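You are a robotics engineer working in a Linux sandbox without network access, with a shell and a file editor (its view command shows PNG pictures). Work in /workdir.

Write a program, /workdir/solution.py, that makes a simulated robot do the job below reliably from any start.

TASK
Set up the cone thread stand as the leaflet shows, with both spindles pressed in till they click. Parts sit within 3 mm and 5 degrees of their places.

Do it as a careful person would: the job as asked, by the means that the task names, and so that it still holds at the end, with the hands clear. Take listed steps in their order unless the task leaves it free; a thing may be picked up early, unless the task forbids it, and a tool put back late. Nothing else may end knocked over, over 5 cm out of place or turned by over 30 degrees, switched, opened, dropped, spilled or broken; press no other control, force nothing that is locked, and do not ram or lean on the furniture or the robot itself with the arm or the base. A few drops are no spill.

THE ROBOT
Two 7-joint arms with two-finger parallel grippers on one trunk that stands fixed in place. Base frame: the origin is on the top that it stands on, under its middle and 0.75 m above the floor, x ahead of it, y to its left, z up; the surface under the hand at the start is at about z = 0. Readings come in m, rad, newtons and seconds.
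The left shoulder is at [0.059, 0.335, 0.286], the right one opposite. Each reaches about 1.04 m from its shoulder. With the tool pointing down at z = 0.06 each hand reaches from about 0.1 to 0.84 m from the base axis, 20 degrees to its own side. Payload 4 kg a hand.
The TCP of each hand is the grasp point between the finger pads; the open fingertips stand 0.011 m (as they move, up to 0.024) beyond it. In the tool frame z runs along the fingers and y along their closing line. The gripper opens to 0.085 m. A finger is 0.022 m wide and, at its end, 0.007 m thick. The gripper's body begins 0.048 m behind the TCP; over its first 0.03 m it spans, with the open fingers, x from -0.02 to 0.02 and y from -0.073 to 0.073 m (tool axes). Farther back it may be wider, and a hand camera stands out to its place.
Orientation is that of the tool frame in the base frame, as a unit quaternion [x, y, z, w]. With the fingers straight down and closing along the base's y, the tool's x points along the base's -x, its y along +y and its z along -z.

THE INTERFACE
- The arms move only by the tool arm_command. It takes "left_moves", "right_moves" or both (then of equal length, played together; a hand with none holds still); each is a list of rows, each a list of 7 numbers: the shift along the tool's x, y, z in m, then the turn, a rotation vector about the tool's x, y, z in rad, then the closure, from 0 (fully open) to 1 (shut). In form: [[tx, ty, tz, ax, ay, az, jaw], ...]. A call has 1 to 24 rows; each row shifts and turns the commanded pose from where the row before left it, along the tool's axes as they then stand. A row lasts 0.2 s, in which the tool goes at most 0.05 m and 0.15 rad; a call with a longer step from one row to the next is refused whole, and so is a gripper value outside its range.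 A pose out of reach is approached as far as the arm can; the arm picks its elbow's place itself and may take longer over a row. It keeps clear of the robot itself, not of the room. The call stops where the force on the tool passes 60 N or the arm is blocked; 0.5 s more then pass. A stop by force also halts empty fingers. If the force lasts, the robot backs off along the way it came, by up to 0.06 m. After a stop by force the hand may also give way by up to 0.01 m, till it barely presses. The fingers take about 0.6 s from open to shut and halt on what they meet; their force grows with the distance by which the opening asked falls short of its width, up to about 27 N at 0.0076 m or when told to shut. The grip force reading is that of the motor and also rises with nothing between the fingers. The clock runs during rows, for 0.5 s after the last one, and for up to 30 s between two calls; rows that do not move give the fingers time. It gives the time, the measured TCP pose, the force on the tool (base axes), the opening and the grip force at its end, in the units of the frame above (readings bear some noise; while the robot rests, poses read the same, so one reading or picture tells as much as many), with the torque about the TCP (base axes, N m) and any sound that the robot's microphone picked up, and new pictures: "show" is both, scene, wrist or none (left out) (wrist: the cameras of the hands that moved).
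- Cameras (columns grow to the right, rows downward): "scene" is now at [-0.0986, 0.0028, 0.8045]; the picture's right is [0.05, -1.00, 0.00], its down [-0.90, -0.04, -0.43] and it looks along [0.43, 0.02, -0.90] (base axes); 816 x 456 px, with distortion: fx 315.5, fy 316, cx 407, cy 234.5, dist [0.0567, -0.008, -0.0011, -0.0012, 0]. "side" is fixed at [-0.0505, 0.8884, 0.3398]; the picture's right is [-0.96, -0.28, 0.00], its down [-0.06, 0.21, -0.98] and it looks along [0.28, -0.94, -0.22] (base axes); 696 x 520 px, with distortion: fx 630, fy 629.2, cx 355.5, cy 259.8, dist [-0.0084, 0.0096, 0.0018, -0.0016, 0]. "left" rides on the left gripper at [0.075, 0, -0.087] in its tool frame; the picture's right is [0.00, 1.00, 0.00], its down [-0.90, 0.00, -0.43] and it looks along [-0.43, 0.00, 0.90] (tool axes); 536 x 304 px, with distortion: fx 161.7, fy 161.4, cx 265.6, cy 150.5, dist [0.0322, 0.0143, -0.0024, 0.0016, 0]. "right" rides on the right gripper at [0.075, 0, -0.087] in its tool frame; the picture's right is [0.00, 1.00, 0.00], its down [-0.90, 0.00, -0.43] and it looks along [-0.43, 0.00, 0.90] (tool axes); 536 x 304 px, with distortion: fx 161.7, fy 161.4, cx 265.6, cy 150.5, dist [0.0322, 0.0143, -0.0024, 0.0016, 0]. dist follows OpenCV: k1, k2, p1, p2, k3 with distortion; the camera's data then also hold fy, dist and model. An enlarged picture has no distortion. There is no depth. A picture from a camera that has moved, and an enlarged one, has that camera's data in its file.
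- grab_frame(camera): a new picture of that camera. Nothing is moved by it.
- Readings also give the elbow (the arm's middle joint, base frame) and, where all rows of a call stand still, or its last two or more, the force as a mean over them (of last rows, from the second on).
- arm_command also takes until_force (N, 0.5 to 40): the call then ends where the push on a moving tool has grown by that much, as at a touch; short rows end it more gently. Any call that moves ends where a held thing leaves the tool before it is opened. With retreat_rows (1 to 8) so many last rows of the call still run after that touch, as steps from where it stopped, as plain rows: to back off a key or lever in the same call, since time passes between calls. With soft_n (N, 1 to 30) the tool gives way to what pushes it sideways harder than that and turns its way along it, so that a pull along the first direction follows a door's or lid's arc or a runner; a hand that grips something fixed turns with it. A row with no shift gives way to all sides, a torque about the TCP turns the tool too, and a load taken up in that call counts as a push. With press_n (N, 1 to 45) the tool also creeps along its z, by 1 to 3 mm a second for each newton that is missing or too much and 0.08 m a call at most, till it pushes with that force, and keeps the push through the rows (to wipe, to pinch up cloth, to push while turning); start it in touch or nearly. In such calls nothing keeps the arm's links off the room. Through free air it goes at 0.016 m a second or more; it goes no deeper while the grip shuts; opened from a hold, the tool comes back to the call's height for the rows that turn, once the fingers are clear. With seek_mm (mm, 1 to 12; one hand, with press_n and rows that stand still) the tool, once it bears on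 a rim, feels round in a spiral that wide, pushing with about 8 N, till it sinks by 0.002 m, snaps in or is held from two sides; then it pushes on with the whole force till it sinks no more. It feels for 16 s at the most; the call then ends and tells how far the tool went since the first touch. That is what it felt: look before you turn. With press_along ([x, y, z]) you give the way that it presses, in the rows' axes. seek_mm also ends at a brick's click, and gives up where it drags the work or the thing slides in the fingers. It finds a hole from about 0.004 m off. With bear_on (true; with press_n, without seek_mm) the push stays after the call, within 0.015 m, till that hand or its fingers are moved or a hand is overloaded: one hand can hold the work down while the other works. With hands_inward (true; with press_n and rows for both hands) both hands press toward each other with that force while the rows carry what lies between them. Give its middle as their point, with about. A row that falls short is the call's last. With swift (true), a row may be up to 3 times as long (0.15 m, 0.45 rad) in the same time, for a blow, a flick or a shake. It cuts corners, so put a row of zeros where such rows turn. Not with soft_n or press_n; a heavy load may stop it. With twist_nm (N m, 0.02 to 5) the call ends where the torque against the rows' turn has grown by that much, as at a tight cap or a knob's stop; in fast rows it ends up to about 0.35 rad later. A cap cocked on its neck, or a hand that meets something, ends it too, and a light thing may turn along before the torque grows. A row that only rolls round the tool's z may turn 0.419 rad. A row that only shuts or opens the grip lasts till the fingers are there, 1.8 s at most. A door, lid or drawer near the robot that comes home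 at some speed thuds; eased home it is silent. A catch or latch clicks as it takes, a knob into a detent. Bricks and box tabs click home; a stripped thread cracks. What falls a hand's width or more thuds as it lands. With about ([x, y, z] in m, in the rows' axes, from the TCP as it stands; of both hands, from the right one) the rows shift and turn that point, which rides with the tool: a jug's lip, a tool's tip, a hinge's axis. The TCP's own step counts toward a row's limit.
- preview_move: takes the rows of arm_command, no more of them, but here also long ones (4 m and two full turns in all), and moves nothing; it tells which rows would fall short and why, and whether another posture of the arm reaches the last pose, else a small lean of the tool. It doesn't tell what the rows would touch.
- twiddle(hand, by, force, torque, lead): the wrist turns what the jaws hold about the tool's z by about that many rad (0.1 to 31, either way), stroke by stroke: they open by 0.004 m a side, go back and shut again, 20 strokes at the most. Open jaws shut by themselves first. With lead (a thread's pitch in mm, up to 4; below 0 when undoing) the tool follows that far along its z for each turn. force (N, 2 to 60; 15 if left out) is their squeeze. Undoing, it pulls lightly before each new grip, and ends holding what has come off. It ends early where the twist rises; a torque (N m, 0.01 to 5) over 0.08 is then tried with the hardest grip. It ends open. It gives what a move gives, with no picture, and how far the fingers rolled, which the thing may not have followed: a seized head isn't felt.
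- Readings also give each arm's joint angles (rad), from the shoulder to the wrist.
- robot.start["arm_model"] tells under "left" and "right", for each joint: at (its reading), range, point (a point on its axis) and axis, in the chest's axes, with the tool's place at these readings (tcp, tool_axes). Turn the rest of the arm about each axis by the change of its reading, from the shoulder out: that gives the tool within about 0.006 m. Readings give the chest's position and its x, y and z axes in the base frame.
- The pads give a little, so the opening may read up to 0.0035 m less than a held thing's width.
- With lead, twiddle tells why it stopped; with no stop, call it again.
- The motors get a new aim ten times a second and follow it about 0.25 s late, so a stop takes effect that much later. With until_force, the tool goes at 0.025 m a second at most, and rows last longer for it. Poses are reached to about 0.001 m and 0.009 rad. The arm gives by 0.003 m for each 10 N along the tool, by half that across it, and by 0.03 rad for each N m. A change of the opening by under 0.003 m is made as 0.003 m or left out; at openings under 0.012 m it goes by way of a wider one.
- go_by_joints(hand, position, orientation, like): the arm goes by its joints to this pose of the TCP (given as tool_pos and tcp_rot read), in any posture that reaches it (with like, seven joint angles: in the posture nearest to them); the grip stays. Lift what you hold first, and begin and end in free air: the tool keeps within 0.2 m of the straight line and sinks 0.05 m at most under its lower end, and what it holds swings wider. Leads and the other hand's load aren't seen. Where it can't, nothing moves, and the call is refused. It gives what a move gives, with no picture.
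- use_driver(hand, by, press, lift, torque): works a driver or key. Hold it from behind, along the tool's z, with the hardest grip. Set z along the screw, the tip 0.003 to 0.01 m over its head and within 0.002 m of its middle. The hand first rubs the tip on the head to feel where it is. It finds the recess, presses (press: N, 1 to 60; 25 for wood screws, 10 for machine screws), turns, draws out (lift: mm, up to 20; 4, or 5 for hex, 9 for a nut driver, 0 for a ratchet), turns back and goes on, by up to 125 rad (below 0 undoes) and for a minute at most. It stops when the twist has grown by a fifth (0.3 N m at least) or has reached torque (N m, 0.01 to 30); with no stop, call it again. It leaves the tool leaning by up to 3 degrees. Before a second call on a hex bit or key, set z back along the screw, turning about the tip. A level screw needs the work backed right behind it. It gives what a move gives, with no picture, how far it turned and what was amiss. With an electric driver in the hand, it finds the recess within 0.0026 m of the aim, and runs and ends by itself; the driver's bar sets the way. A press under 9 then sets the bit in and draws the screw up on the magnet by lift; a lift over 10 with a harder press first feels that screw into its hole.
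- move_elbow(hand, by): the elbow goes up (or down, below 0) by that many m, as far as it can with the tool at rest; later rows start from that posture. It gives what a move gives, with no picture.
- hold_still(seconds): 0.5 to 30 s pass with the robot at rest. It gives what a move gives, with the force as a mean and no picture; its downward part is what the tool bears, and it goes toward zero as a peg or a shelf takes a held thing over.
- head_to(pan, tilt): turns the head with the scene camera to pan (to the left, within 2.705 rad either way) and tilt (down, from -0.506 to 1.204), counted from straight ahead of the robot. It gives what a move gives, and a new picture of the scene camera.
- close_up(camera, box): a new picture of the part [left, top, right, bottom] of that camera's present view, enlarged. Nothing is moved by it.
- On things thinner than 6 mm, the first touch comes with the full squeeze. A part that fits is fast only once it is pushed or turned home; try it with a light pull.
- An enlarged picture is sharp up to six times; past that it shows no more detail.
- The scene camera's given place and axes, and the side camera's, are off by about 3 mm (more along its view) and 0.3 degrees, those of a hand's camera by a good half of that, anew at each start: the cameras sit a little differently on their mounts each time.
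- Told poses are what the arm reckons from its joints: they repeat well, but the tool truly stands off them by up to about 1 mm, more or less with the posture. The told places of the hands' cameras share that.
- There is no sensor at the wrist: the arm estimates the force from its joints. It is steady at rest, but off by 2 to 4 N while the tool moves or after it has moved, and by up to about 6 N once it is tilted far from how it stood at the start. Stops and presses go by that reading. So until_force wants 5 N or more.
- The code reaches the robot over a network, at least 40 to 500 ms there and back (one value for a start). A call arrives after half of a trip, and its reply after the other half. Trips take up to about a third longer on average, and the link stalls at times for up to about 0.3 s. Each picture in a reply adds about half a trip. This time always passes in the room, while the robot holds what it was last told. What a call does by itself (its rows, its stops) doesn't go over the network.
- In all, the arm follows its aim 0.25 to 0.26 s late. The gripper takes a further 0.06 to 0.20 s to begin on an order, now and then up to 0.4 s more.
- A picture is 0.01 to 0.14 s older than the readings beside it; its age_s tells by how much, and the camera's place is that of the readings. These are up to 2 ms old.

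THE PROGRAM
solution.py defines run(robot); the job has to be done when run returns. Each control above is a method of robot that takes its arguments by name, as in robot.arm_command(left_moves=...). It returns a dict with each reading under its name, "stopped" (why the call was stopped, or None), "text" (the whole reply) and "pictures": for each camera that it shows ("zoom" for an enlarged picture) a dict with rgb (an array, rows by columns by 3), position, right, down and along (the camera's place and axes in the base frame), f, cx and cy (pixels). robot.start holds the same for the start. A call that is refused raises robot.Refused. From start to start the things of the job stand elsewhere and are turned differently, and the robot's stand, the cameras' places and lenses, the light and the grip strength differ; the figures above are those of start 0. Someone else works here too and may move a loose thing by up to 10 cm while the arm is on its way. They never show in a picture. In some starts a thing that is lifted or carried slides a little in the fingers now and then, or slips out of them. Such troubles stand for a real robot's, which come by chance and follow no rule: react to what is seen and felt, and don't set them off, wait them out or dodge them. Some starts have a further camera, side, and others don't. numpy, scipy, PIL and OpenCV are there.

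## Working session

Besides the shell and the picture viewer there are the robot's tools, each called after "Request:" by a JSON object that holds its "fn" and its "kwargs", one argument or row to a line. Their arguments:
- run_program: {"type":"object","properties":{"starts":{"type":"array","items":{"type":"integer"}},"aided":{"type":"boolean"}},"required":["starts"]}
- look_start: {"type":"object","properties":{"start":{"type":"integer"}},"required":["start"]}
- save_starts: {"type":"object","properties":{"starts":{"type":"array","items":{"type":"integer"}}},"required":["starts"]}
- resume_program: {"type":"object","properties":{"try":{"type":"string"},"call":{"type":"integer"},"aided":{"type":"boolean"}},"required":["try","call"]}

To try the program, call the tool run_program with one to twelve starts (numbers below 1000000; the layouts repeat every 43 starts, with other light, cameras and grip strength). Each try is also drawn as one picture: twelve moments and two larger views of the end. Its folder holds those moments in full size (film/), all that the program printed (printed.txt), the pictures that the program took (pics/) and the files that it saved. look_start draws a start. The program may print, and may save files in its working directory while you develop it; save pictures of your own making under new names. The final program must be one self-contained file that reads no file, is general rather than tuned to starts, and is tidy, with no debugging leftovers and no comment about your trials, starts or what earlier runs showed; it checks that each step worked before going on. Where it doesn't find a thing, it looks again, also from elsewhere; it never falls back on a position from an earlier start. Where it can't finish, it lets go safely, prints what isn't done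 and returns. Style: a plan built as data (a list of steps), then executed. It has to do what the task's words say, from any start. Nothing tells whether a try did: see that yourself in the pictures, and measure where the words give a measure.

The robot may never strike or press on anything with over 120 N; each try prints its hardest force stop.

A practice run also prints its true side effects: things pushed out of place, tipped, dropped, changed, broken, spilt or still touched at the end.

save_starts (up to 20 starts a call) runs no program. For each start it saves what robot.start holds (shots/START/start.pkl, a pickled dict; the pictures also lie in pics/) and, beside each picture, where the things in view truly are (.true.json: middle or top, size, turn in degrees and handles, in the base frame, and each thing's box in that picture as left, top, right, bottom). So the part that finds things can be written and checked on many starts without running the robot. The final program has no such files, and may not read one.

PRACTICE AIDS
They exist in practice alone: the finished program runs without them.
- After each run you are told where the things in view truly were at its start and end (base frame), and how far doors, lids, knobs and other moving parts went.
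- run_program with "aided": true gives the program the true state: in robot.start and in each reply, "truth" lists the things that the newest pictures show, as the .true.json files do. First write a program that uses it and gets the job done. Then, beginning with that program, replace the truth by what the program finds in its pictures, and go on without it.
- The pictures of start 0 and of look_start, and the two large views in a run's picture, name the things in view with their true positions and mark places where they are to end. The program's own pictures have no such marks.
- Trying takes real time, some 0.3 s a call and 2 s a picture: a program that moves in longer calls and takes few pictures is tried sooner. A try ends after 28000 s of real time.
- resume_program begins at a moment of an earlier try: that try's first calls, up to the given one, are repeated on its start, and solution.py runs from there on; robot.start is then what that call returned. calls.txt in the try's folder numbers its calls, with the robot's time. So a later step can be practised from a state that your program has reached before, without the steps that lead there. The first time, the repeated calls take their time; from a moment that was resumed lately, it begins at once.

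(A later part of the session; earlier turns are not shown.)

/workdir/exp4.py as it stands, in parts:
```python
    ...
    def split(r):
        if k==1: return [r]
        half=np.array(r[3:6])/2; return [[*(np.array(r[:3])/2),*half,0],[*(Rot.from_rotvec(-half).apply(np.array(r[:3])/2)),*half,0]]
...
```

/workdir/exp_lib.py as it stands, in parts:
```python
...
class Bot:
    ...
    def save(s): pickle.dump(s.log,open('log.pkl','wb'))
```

View /tmp/o.png

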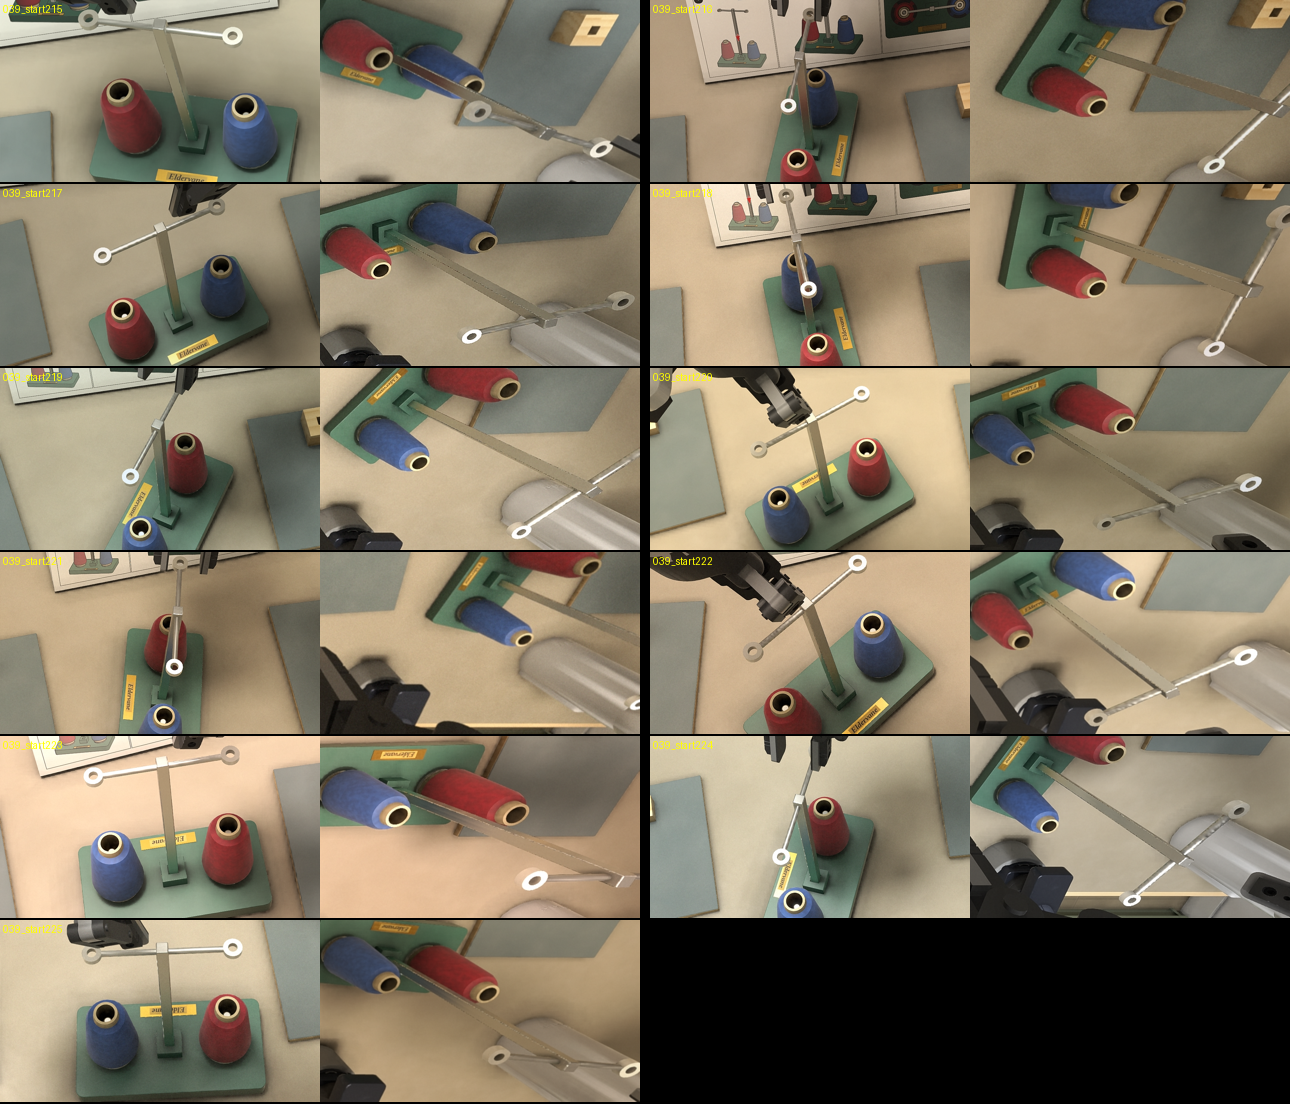

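Request:
{"fn": "run_program", "kwargs": {
  "starts": [226,227,228,229,230,231,232,233,234,235,236]
}}

```text
start 226: the program ran to its end; ended at 414 s after 333 calls; force stops 0; side effects: none; picture: runs/040_start226/film.png
truly, at the start (base frame, m): thread stand base middle [0.183, -0.18, 0.017], turned 104.0 degrees; cone holder middle [0.222, 0.054, 0.027], turned 61.0 degrees; thread cone middle [0.185, -0.483, 0.051], turned 10.0 degrees; cone holder middle [0.3, -0.011, 0.027], turned 63.0 degrees; thread cone middle [0.277, -0.411, 0.051], turned 115.0 degrees; guide mast middle [0.334, -0.439, 0.121], turned -87.0 degrees; spindle middle [0.31, 0.085, 0.051], turned -90.0 degrees; spindle middle [0.31, 0.035, 0.051], turned -90.0 degrees; thread stand leaflet middle [0.521, -0.252, 0.133], turned -95.0 degrees; thread cone board middle [0.274, -0.442, 0.017], turned -87.0 degrees; spindle board middle [0.255, 0.035, 0.012], turned -90.0 degrees; doll quilt middle [0.384, 0.264, 0.021], its own corners [[0.357, 0.3, 0.001], [0.293, 0.168, 0.013], [0.444, 0.176, 0.001], [0.398, 0.353, 0.005]], 28% lying open
truly, at the end (base frame, m): thread stand base middle [0.183, -0.18, 0.017], turned 104.0 degrees; cone holder middle [0.197, -0.236, 0.039], turned 89.0 degrees; thread cone middle [0.197, -0.236, 0.067], turned 38.0 degrees; cone holder middle [0.17, -0.124, 0.039], turned 108.0 degrees; thread cone middle [0.17, -0.123, 0.067], turned -52.0 degrees; guide mast middle [0.183, -0.18, 0.12], turned 104.0 degrees; spindle middle [0.17, -0.123, 0.05], turned -92.0 degrees; spindle middle [0.197, -0.236, 0.05], turned -166.0 degrees; doll quilt middle [0.384, 0.264, 0.021], its own corners [[0.357, 0.3, 0.001], [0.293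, 0.168, 0.013], [0.444, 0.176, 0.001], [0.398, 0.353, 0.005]], 28% lying open; thread cone board middle [0.274, -0.442, 0.017], turned -87.0 degrees; thread stand leaflet middle [0.521, -0.252, 0.133], turned -95.0 degrees
done: press the left spindle into the base
done: press the right spindle into the base
done: slide a holder onto the left spindle
done: slide a holder onto the right spindle
done: set the red cone on the left holder
done: set the blue cone on the right holder
done: stand the mast in its socket, eyes over the cones

start 227: the program ran to its end; ended at 549 s after 347 calls; force stops 0; side effects: none; picture: runs/040_start227/film.png
truly, at the start (base frame, m): thread stand base middle [0.305, -0.191, 0.017], turned 21.0 degrees; cone holder middle [0.269, 0.169, 0.027], turned 124.0 degrees; thread cone middle [0.238, -0.564, 0.023], turned -21.0 degrees; cone holder middle [0.275, -0.006, 0.023], turned 30.0 degrees; thread cone middle [0.306, -0.327, 0.051], turned 118.0 degrees; guide mast middle [0.363, -0.393, 0.121], turned -89.0 degrees; spindle middle [0.36, 0.135, 0.051], turned -94.0 degrees; spindle middle [0.356, 0.085, 0.051], turned -94.0 degrees; thread stand leaflet middle [0.537, -0.221, 0.133], turned -89.0 degrees; thread cone board middle [0.303, -0.395, 0.017], turned -89.0 degrees; spindle board middle [0.302, 0.088, 0.012], turned -94.0 degrees
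truly, at the end (base frame, m): thread stand base middle [0.305, -0.191, 0.017], turned 21.0 degrees; cone holder middle [0.359, -0.17, 0.039], turned -5.0 degrees; thread cone middle [0.251, -0.21, 0.067], turned -12.0 degrees; cone holder middle [0.25, -0.211, 0.039], turned -18.0 degrees; thread cone middle [0.359, -0.17, 0.067], turned 18.0 degrees; guide mast middle [0.305, -0.191, 0.12], turned 20.0 degrees; spindle middle [0.359, -0.17, 0.05], turned -130.0 degrees; spindle middle [0.251, -0.211, 0.05], turned 5.0 degrees; doll quilt middle [0.434, 0.314, 0.021], its own corners [[0.407, 0.35, 0.001], [0.343, 0.218, 0.013], [0.494, 0.226, 0.001], [0.448, 0.403, 0.005]], 28% lying open; thread cone board middle [0.303, -0.395, 0.017], turned -89.0 degrees; thread stand leaflet middle [0.537, -0.221, 0.133], turned -89.0 degrees
done: press the left spindle into the base
done: press the right spindle into the base
slide a holder onto the left spindle: the holder slipped out of the fingers
done: slide a holder onto the left spindle
done: slide a holder onto the right spindle
done: set the red cone on the left holder
done: set the blue cone on the right holder
done: stand the mast in its socket, eyes over the cones

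start 228: the program ran to its end; ended at 586 s after 429 calls; force stops 0; side effects: none; picture: runs/040_start228/film.png
truly, at the start (base frame, m): thread stand base middle [0.236, 0.012, 0.017], turned -123.0 degrees; cone holder middle [0.307, 0.161, 0.027], turned 8.0 degrees; thread cone middle [0.158, -0.387, 0.023], turned -53.0 degrees; cone holder middle [0.275, 0.297, 0.027], turned 24.0 degrees; thread cone middle [0.265, -0.181, 0.051], turned -53.0 degrees; guide mast middle [0.349, -0.253, 0.121], turned -95.0 degrees; spindle middle [0.349, 0.276, 0.051], turned -95.0 degrees; spindle middle [0.345, 0.226, 0.051], turned -95.0 degrees; thread stand leaflet middle [0.566, 0.087, 0.133], turned -86.0 degrees; spindle board middle [0.29, 0.23, 0.012], turned -95.0 degrees; thread cone board middle [0.289, -0.248, 0.017], turned -95.0 degrees; doll quilt middle [0.434, 0.464, 0.021], its own corners [[0.407, 0.5, 0.001], [0.343, 0.368, 0.013], [0.494, 0.375, 0.001], [0.448, 0.553, 0.005]], 28% lying open
truly, at the end (base frame, m): thread stand base middle [0.236, 0.011, 0.017], turned -123.0 degrees; cone holder middle [0.269, 0.06, 0.039], turned 50.0 degrees; thread cone middle [0.269, 0.061, 0.067], turned 11.0 degrees; cone holder middle [0.204, -0.037, 0.039], turned 20.0 degrees; thread cone middle [0.205, -0.036, 0.067], turned -151.0 degrees; guide mast middle [0.236, 0.011, 0.12], turned 57.0 degrees; spindle middle [0.205, -0.037, 0.05], turned 56.0 degrees; spindle middle [0.268, 0.06, 0.05], turned -104.0 degrees; doll quilt middle [0.434, 0.464, 0.021], its own corners [[0.407, 0.5, 0.001], [0.343, 0.368, 0.013], [0.494, 0.375, 0.001], [0.448, 0.553, 0.005]], 28% lying open; thread cone board middle [0.288, -0.248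, 0.017], turned -95.0 degrees; spindle board middle [0.29, 0.23, 0.012], turned -95.0 degrees
done: press the left spindle into the base
press the right spindle into the base: the spindle slipped out of the fingers
done: press the right spindle into the base
done: slide a holder onto the left spindle
done: slide a holder onto the right spindle
done: set the red cone on the left holder
set the blue cone on the right holder: the blue cone slipped out of the fingers
set the blue cone on the right holder: the blue cone had to be moved first
done: set the blue cone on the right holder
done: stand the mast in its socket, eyes over the cones

start 229: the program ran to its end; ended at 462 s after 332 calls; force stops 0; side effects: none; picture: runs/040_start229/film.png
truly, at the start (base frame, m): thread stand base middle [0.327, -0.001, 0.017], turned 49.0 degrees; cone holder middle [0.307, 0.319, 0.027], turned -24.0 degrees; thread cone middle [0.255, -0.408, 0.023], turned 151.0 degrees; cone holder middle [0.279, 0.165, 0.024], turned 164.0 degrees; thread cone middle [0.296, -0.19, 0.051], turned -146.0 degrees; guide mast middle [0.365, -0.245, 0.121], turned -90.0 degrees; spindle middle [0.361, 0.302, 0.051], turned -94.0 degrees; spindle middle [0.357, 0.252, 0.051], turned -94.0 degrees; thread stand leaflet middle [0.556, 0.032, 0.133], turned -94.0 degrees; thread cone board middle [0.305, -0.245, 0.017], turned -90.0 degrees; spindle board middle [0.303, 0.255, 0.012], turned -94.0 degrees
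truly, at the end (base frame, m): thread stand base middle [0.327, -0.001, 0.017], turned 49.0 degrees; cone holder middle [0.289, -0.044, 0.039], turned -36.0 degrees; thread cone middle [0.288, -0.045, 0.067], turned 135.0 degrees; cone holder middle [0.366, 0.043, 0.039], turned -98.0 degrees; thread cone middle [0.365, 0.042, 0.067], turned 141.0 degrees; guide mast middle [0.327, -0.001, 0.12], turned 49.0 degrees; spindle middle [0.289, -0.045, 0.05], turned 139.0 degrees; spindle middle [0.365, 0.042, 0.05], turned -116.0 degrees; doll quilt middle [0.434, 0.464, 0.021], its own corners [[0.407, 0.5, 0.001], [0.343, 0.368, 0.013], [0.494, 0.375, 0.001], [0.448, 0.553, 0.005]], 28% lying open; spindle board middle [0.302, 0.255, 0.012], turned -94.0 degrees; thread cone board middle [0.305, -0.245, 0.017], turned -90.0 degrees
done: press the left spindle into the base
done: press the right spindle into the base
done: slide a holder onto the left spindle
done: slide a holder onto the right spindle
done: set the red cone on the left holder
done: set the blue cone on the right holder
done: stand the mast in its socket, eyes over the cones

start 230: the program ran to its end; ended at 492 s after 437 calls; force stops 0; side effects: none; picture: runs/040_start230/film.png
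truly, at the start (base frame, m): thread stand base middle [0.239, -0.178, 0.017], turned -64.0 degrees; cone holder middle [0.35, 0.039, 0.027], turned 9.0 degrees; thread cone middle [0.153, -0.542, 0.023], turned 137.0 degrees; cone holder middle [0.241, 0.008, 0.027], turned -175.0 degrees; thread cone middle [0.23, -0.379, 0.051], turned 77.0 degrees; guide mast middle [0.365, -0.395, 0.121], turned -90.0 degrees; spindle middle [0.36, 0.135, 0.051], turned -90.0 degrees; spindle middle [0.36, 0.085, 0.051], turned -90.0 degrees; spindle board middle [0.305, 0.085, 0.012], turned -90.0 degrees; thread stand leaflet middle [0.537, -0.226, 0.133], turned -84.0 degrees; thread cone board middle [0.305, -0.395, 0.017], turned -90.0 degrees; doll quilt middle [0.434, 0.314, 0.021], its own corners [[0.407, 0.35, 0.001], [0.343, 0.218, 0.013], [0.494, 0.225, 0.001], [0.448, 0.403, 0.005]], 28% lying open
truly, at the end (base frame, m): thread stand base middle [0.239, -0.178, 0.017], turned -64.0 degrees; cone holder middle [0.264, -0.23, 0.039], turned -40.0 degrees; thread cone middle [0.214, -0.126, 0.067], turned 86.0 degrees; cone holder middle [0.213, -0.126, 0.039], turned 76.0 degrees; thread cone middle [0.265, -0.23, 0.067], turned 135.0 degrees; guide mast middle [0.239, -0.178, 0.12], turned 116.0 degrees; spindle middle [0.265, -0.23, 0.05], turned -48.0 degrees; spindle middle [0.213, -0.126, 0.05], turned -80.0 degrees; doll quilt middle [0.434, 0.314, 0.021], its own corners [[0.407, 0.35, 0.001], [0.343, 0.218, 0.013], [0.494, 0.225, 0.001], [0.448, 0.403, 0.005]], 28% lying open; thread cone board middle [0.305, -0.395, 0.017], turned -90.0 degrees; thread stand leaflet middle [0.537, -0.226, 0.133], turned -84.0 degrees
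done: press the left spindle into the base
press the right spindle into the base: the spindle slipped out of the fingers
done: press the right spindle into the base
slide a holder onto the left spindle: the holder slipped out of the fingers
done: slide a holder onto the left spindle
done: slide a holder onto the right spindle
set the red cone on the left holder: the red cone slipped out of the fingers
done: set the red cone on the left holder
set the blue cone on the right holder: the blue cone slipped out of the fingers
done: set the blue cone on the right holder
done: stand the mast in its socket, eyes over the cones

start 231: the program ran to its end; ended at 465 s after 381 calls; force stops 0; side effects: none; picture: runs/040_start231/film.png
truly, at the start (base frame, m): thread stand base middle [0.219, -0.227, 0.017], turned 69.0 degrees; cone holder middle [0.328, -0.061, 0.023], turned -98.0 degrees; thread cone middle [0.158, -0.617, 0.023], turned -30.0 degrees; cone holder middle [0.245, -0.003, 0.027], turned 46.0 degrees; thread cone middle [0.183, -0.408, 0.051], turned 161.0 degrees; guide mast middle [0.315, -0.445, 0.121], turned -90.0 degrees; spindle middle [0.31, 0.085, 0.051], turned -90.0 degrees; spindle middle [0.31, 0.035, 0.051], turned -90.0 degrees; thread stand leaflet middle [0.513, -0.174, 0.133], turned -98.0 degrees; spindle board middle [0.255, 0.035, 0.012], turned -90.0 degrees; thread cone board middle [0.255, -0.445, 0.017], turned -90.0 degrees
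truly, at the end (base frame, m): thread stand base middle [0.219, -0.227, 0.017], turned 69.0 degrees; cone holder middle [0.198, -0.281, 0.039], turned 168.0 degrees; thread cone middle [0.199, -0.282, 0.067], turned -44.0 degrees; cone holder middle [0.24, -0.173, 0.039], turned -25.0 degrees; thread cone middle [0.241, -0.173, 0.067], turned -161.0 degrees; guide mast middle [0.219, -0.227, 0.12], turned 69.0 degrees; spindle middle [0.24, -0.173, 0.05], turned -61.0 degrees; spindle middle [0.198, -0.281, 0.05], turned -171.0 degrees; doll quilt middle [0.384, 0.264, 0.021], its own corners [[0.357, 0.3, 0.001], [0.293, 0.168, 0.013], [0.444, 0.176, 0.001], [0.398, 0.353, 0.005]], 28% lying open; thread cone board middle [0.255, -0.445, 0.017], turned -90.0 degrees
done: press the left spindle into the base
done: press the right spindle into the base
done: slide a holder onto the left spindle
slide a holder onto the right spindle: the holder slipped out of the fingers
done: slide a holder onto the right spindle
set the red cone on the left holder: the red cone slipped out of the fingers
done: set the red cone on the left holder
done: set the blue cone on the right holder
done: stand the mast in its socket, eyes over the cones

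start 232: the program ran to its end; ended at 520 s after 356 calls; force stops 0; side effects: none; picture: runs/040_start232/film.png
truly, at the start (base frame, m): thread stand base middle [0.243, -0.125, 0.017], turned 24.0 degrees; cone holder middle [0.242, 0.127, 0.027], turned 26.0 degrees; thread cone middle [0.194, -0.442, 0.051], turned -110.0 degrees; cone holder middle [0.201, 0.025, 0.027], turned -81.0 degrees; thread cone middle [0.131, -0.25, 0.023], turned 42.0 degrees; guide mast middle [0.324, -0.389, 0.121], turned -92.0 degrees; spindle middle [0.311, 0.128, 0.051], turned -91.0 degrees; spindle middle [0.31, 0.078, 0.051], turned -91.0 degrees; thread stand leaflet middle [0.504, -0.201, 0.133], turned -84.0 degrees; thread cone board middle [0.264, -0.387, 0.017], turned -92.0 degrees; spindle board middle [0.255, 0.079, 0.012], turned -91.0 degrees
truly, at the end (base frame, m): thread stand base middle [0.243, -0.125, 0.017], turned 24.0 degrees; cone holder middle [0.19, -0.149, 0.039], turned 66.0 degrees; thread cone middle [0.191, -0.149, 0.067], turned -71.0 degrees; cone holder middle [0.297, -0.101, 0.039], turned -136.0 degrees; thread cone middle [0.296, -0.102, 0.067], turned 165.0 degrees; guide mast middle [0.243, -0.125, 0.12], turned 24.0 degrees; spindle middle [0.296, -0.101, 0.05], turned -140.0 degrees; spindle middle [0.191, -0.149, 0.05], turned -36.0 degrees; doll quilt middle [0.384, 0.314, 0.021], its own corners [[0.357, 0.35, 0.001], [0.293, 0.218, 0.013], [0.444, 0.226, 0.001], [0.398, 0.403, 0.005]], 28% lying open; thread cone board middle [0.264, -0.387, 0.017], turned -92.0 degrees; thread stand leaflet middle [0.504, -0.201, 0.133], turned -84.0 degrees
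done: press the left spindle into the base
done: press the right spindle into the base
slide a holder onto the left spindle: the holder is not where it was
done: slide a holder onto the left spindle
done: slide a holder onto the right spindle
done: set the red cone on the left holder
done: set the blue cone on the right holder
done: stand the mast in its socket, eyes over the cones

start 233: the program ran to its end; ended at 482 s after 373 calls; force stops 0; side effects: none; picture: runs/040_start233/film.png
truly, at the start (base frame, m): thread stand base middle [0.314, 0.005, 0.017], turned -124.0 degrees; cone holder middle [0.36, 0.162, 0.027], turned 64.0 degrees; thread cone middle [0.246, -0.281, 0.051], turned 153.0 degrees; cone holder middle [0.218, 0.192, 0.027], turned 33.0 degrees; thread cone middle [0.181, -0.112, 0.023], turned 42.0 degrees; guide mast middle [0.395, -0.244, 0.121], turned -87.0 degrees; spindle middle [0.358, 0.275, 0.051], turned -95.0 degrees; spindle middle [0.353, 0.225, 0.051], turned -95.0 degrees; thread stand leaflet middle [0.559, -0.036, 0.133], turned -90.0 degrees; thread cone board middle [0.335, -0.247, 0.017], turned -87.0 degrees; spindle board middle [0.299, 0.231, 0.012], turned -95.0 degrees; doll quilt middle [0.434, 0.464, 0.021], its own corners [[0.407, 0.5, 0.001], [0.343, 0.368, 0.013], [0.494, 0.375, 0.001], [0.448, 0.553, 0.005]], 28% lying open
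truly, at the end (base frame, m): thread stand base middle [0.314, 0.005, 0.017], turned -124.0 degrees; cone holder middle [0.347, 0.053, 0.039], turned 136.0 degrees; thread cone middle [0.346, 0.053, 0.067], turned 89.0 degrees; cone holder middle [0.283, -0.043, 0.039], turned 89.0 degrees; thread cone middle [0.282, -0.043, 0.067], turned 78.0 degrees; guide mast middle [0.315, 0.005, 0.12], turned 56.0 degrees; spindle middle [0.282, -0.043, 0.05], turned -138.0 degrees; spindle middle [0.347, 0.053, 0.05], turned -78.0 degrees; doll quilt middle [0.434, 0.464, 0.021], its own corners [[0.407, 0.5, 0.001], [0.343, 0.368, 0.013], [0.494, 0.375, 0.001], [0.448, 0.553, 0.005]], 28% lying open; thread cone board middle [0.335, -0.247, 0.017], turned -87.0 degrees; spindle board middle [0.298, 0.231, 0.012], turned -95.0 degrees
done: press the left spindle into the base
done: press the right spindle into the base
done: slide a holder onto the left spindle
done: slide a holder onto the right spindle
done: set the red cone on the left holder
set the blue cone on the right holder: no way to carry the blue cone to its place
set the blue cone on the right holder: no way to carry the blue cone to its place
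done: set the blue cone on the right holder
done: stand the mast in its socket, eyes over the cones

start 234: the program ran to its end; ended at 356 s after 308 calls; force stops 0; side effects: none; picture: runs/040_start234/film.png
truly, at the start (base frame, m): thread stand base middle [0.331, -0.011, 0.017], turned -110.0 degrees; cone holder middle [0.237, 0.252, 0.027], turned 25.0 degrees; thread cone middle [0.249, -0.289, 0.051], turned 67.0 degrees; cone holder middle [0.417, 0.213, 0.024], turned 94.0 degrees; thread cone middle [0.267, -0.184, 0.051], turned 15.0 degrees; guide mast middle [0.376, -0.234, 0.121], turned -83.0 degrees; spindle middle [0.366, 0.293, 0.051], turned -90.0 degrees; spindle middle [0.366, 0.243, 0.051], turned -90.0 degrees; thread stand leaflet middle [0.569, 0.003, 0.133], turned -88.0 degrees; spindle board middle [0.311, 0.243, 0.012], turned -90.0 degrees; thread cone board middle [0.317, -0.242, 0.017], turned -83.0 degrees; doll quilt middle [0.434, 0.464, 0.021], its own corners [[0.407, 0.5, 0.001], [0.343, 0.368, 0.013], [0.494, 0.375, 0.001], [0.448, 0.553, 0.005]], 28% lying open
truly, at the end (base frame, m): thread stand base middle [0.331, -0.011, 0.017], turned -110.0 degrees; cone holder middle [0.311, -0.065, 0.039], turned 31.0 degrees; thread cone middle [0.35, 0.043, 0.067], turned 106.0 degrees; cone holder middle [0.351, 0.043, 0.039], turned -97.0 degrees; thread cone middle [0.312, -0.064, 0.067], turned -65.0 degrees; guide mast middle [0.331, -0.011, 0.12], turned -110.0 degrees; spindle middle [0.351, 0.043, 0.05], turned -170.0 degrees; spindle middle [0.311, -0.065, 0.05], turned -65.0 degrees; doll quilt middle [0.434, 0.464, 0.021], its own corners [[0.407, 0.5, 0.001], [0.343, 0.368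, 0.013], [0.494, 0.375, 0.001], [0.448, 0.553, 0.005]], 28% lying open; thread cone board middle [0.317, -0.242, 0.017], turned -83.0 degrees; spindle board middle [0.311, 0.243, 0.012], turned -90.0 degrees
done: press the left spindle into the base
done: press the right spindle into the base
done: slide a holder onto the left spindle
done: slide a holder onto the right spindle
done: set the red cone on the left holder
done: set the blue cone on the right holder
done: stand the mast in its socket, eyes over the cones

start 235: the program ran to its end; ended at 398 s after 327 calls; force stops 0; side effects: none; picture: runs/040_start235/film.png
truly, at the start (base frame, m): thread stand base middle [0.263, 0.158, 0.017], turned 155.0 degrees; cone holder middle [0.25, 0.383, 0.027], turned -159.0 degrees; thread cone middle [0.092, -0.213, 0.043], turned 144.0 degrees; cone holder middle [0.149, 0.331, 0.019], turned -164.0 degrees; thread cone middle [0.216, -0.001, 0.051], turned -176.0 degrees; guide mast middle [0.304, -0.076, 0.121], turned -90.0 degrees; spindle middle [0.294, 0.445, 0.051], turned -71.0 degrees; spindle middle [0.31, 0.398, 0.051], turned -71.0 degrees; thread stand leaflet middle [0.518, 0.079, 0.133], turned -85.0 degrees; thread cone board middle [0.244, -0.076, 0.017], turned -90.0 degrees; doll quilt middle [0.384, 0.614, 0.021], its own corners [[0.357, 0.65, 0.001], [0.293, 0.518, 0.013], [0.444, 0.526, 0.001], [0.398, 0.703, 0.005]], 28% lying open; spindle board middle [0.258, 0.38, 0.012], turned -71.0 degrees
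truly, at the end (base frame, m): thread stand base middle [0.263, 0.158, 0.017], turned 155.0 degrees; cone holder middle [0.315, 0.133, 0.039], turned -125.0 degrees; thread cone middle [0.315, 0.133, 0.067], turned 119.0 degrees; cone holder middle [0.211, 0.183, 0.039], turned -145.0 degrees; thread cone middle [0.211, 0.184, 0.067], turned 144.0 degrees; guide mast middle [0.263, 0.158, 0.12], turned -25.0 degrees; spindle middle [0.315, 0.133, 0.05], turned -161.0 degrees; spindle middle [0.211, 0.183, 0.05], turned -116.0 degrees; doll quilt middle [0.384, 0.614, 0.021], its own corners [[0.357, 0.65, 0.001], [0.293, 0.518, 0.013], [0.444, 0.526, 0.001], [0.398, 0.703, 0.005]], 28% lying open; spindle board middle [0.258, 0.38, 0.012], turned -71.0 degrees
done: press the left spindle into the base
done: press the right spindle into the base
done: slide a holder onto the left spindle
done: slide a holder onto the right spindle
done: set the red cone on the left holder
done: set the blue cone on the right holder
done: stand the mast in its socket, eyes over the cones

start 236: the program ran to its end; ended at 391 s after 338 calls; force stops 0; side effects: none; picture: runs/040_start236/film.png
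truly, at the start (base frame, m): thread stand base middle [0.286, 0.016, 0.017], turned 16.0 degrees; cone holder middle [0.204, 0.318, 0.027], turned -90.0 degrees; thread cone middle [0.081, -0.218, 0.043], turned -131.0 degrees; cone holder middle [0.167, 0.217, 0.027], turned -52.0 degrees; thread cone middle [0.246, -0.129, 0.051], turned -155.0 degrees; guide mast middle [0.329, -0.194, 0.121], turned -84.0 degrees; spindle middle [0.304, 0.329, 0.051], turned -90.0 degrees; spindle middle [0.304, 0.279, 0.051], turned -90.0 degrees; thread stand leaflet middle [0.517, 0.069, 0.133], turned -93.0 degrees; thread cone board middle [0.269, -0.2, 0.017], turned -84.0 degrees; spindle board middle [0.249, 0.278, 0.012], turned -90.0 degrees
truly, at the end (base frame, m): thread stand base middle [0.286, 0.016, 0.017], turned 16.0 degrees; cone holder middle [0.231, -0.001, 0.039], turned -103.0 degrees; thread cone middle [0.23, -0.001, 0.067], turned 109.0 degrees; cone holder middle [0.341, 0.032, 0.039], turned -80.0 degrees; thread cone middle [0.341, 0.031, 0.067], turned -33.0 degrees; guide mast middle [0.286, 0.016, 0.12], turned -165.0 degrees; spindle middle [0.23, 0.0, 0.05], turned -134.0 degrees; spindle middle [0.342, 0.032, 0.05], turned -134.0 degrees; doll quilt middle [0.384, 0.514, 0.021], its own corners [[0.357, 0.55, 0.001], [0.293, 0.418, 0.013], [0.444, 0.426, 0.001], [0.398, 0.603, 0.005]], 28% lying open; spindle board middle [0.249, 0.278, 0.012], turned -90.0 degrees; thread cone board middle [0.269, -0.2, 0.017], turned -84.0 degrees; thread stand leaflet middle [0.517, 0.069, 0.133], turned -93.0 degrees
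done: press the left spindle into the base
done: press the right spindle into the base
done: slide a holder onto the left spindle
done: slide a holder onto the right spindle
done: set the red cone on the left holder
done: set the blue cone on the right holder
done: stand the mast in its socket, eyes over the cones
```

```bash
cd /workdir; cat > tools/ends1.py <<'E'
# ends1.py RUN... -> /tmp/o.png : the last enlarged head view of each try
import sys,glob,json
from PIL import Image,ImageDraw
tiles=[]
for run in sys.argv[1:]:
    for d in sorted(glob.glob(f'/workdir/runs/{run}*'),key=lambda d:int(d.split('start')[-1])):
        fs=sorted(glob.glob(d+'/pics/*_zoom.png'),key=lambda f:int(f.split('/')[-1].split('_')[0]))[-3:]
        fs.sort(key=lambda f:-json.load(open(f[:-3]+'json'))['position'][2])
        t=Image.open(fs[0]).convert('RGB').resize((320,182)).crop((20,0,300,182))
        ImageDraw.Draw(t).text((3,3),d.split('start')[-1],fill=(255,0,255));tiles.append(t)
m=Image.new('RGB',(282*4,184*((len(tiles)+3)//4)))
for k,t in enumerate(tiles): m.paste(t,(282*(k%4),184*(k//4)))
m.save('/tmp/o.png')
E
python3 tools/ends1.py 040
```

```text
(no output)
```

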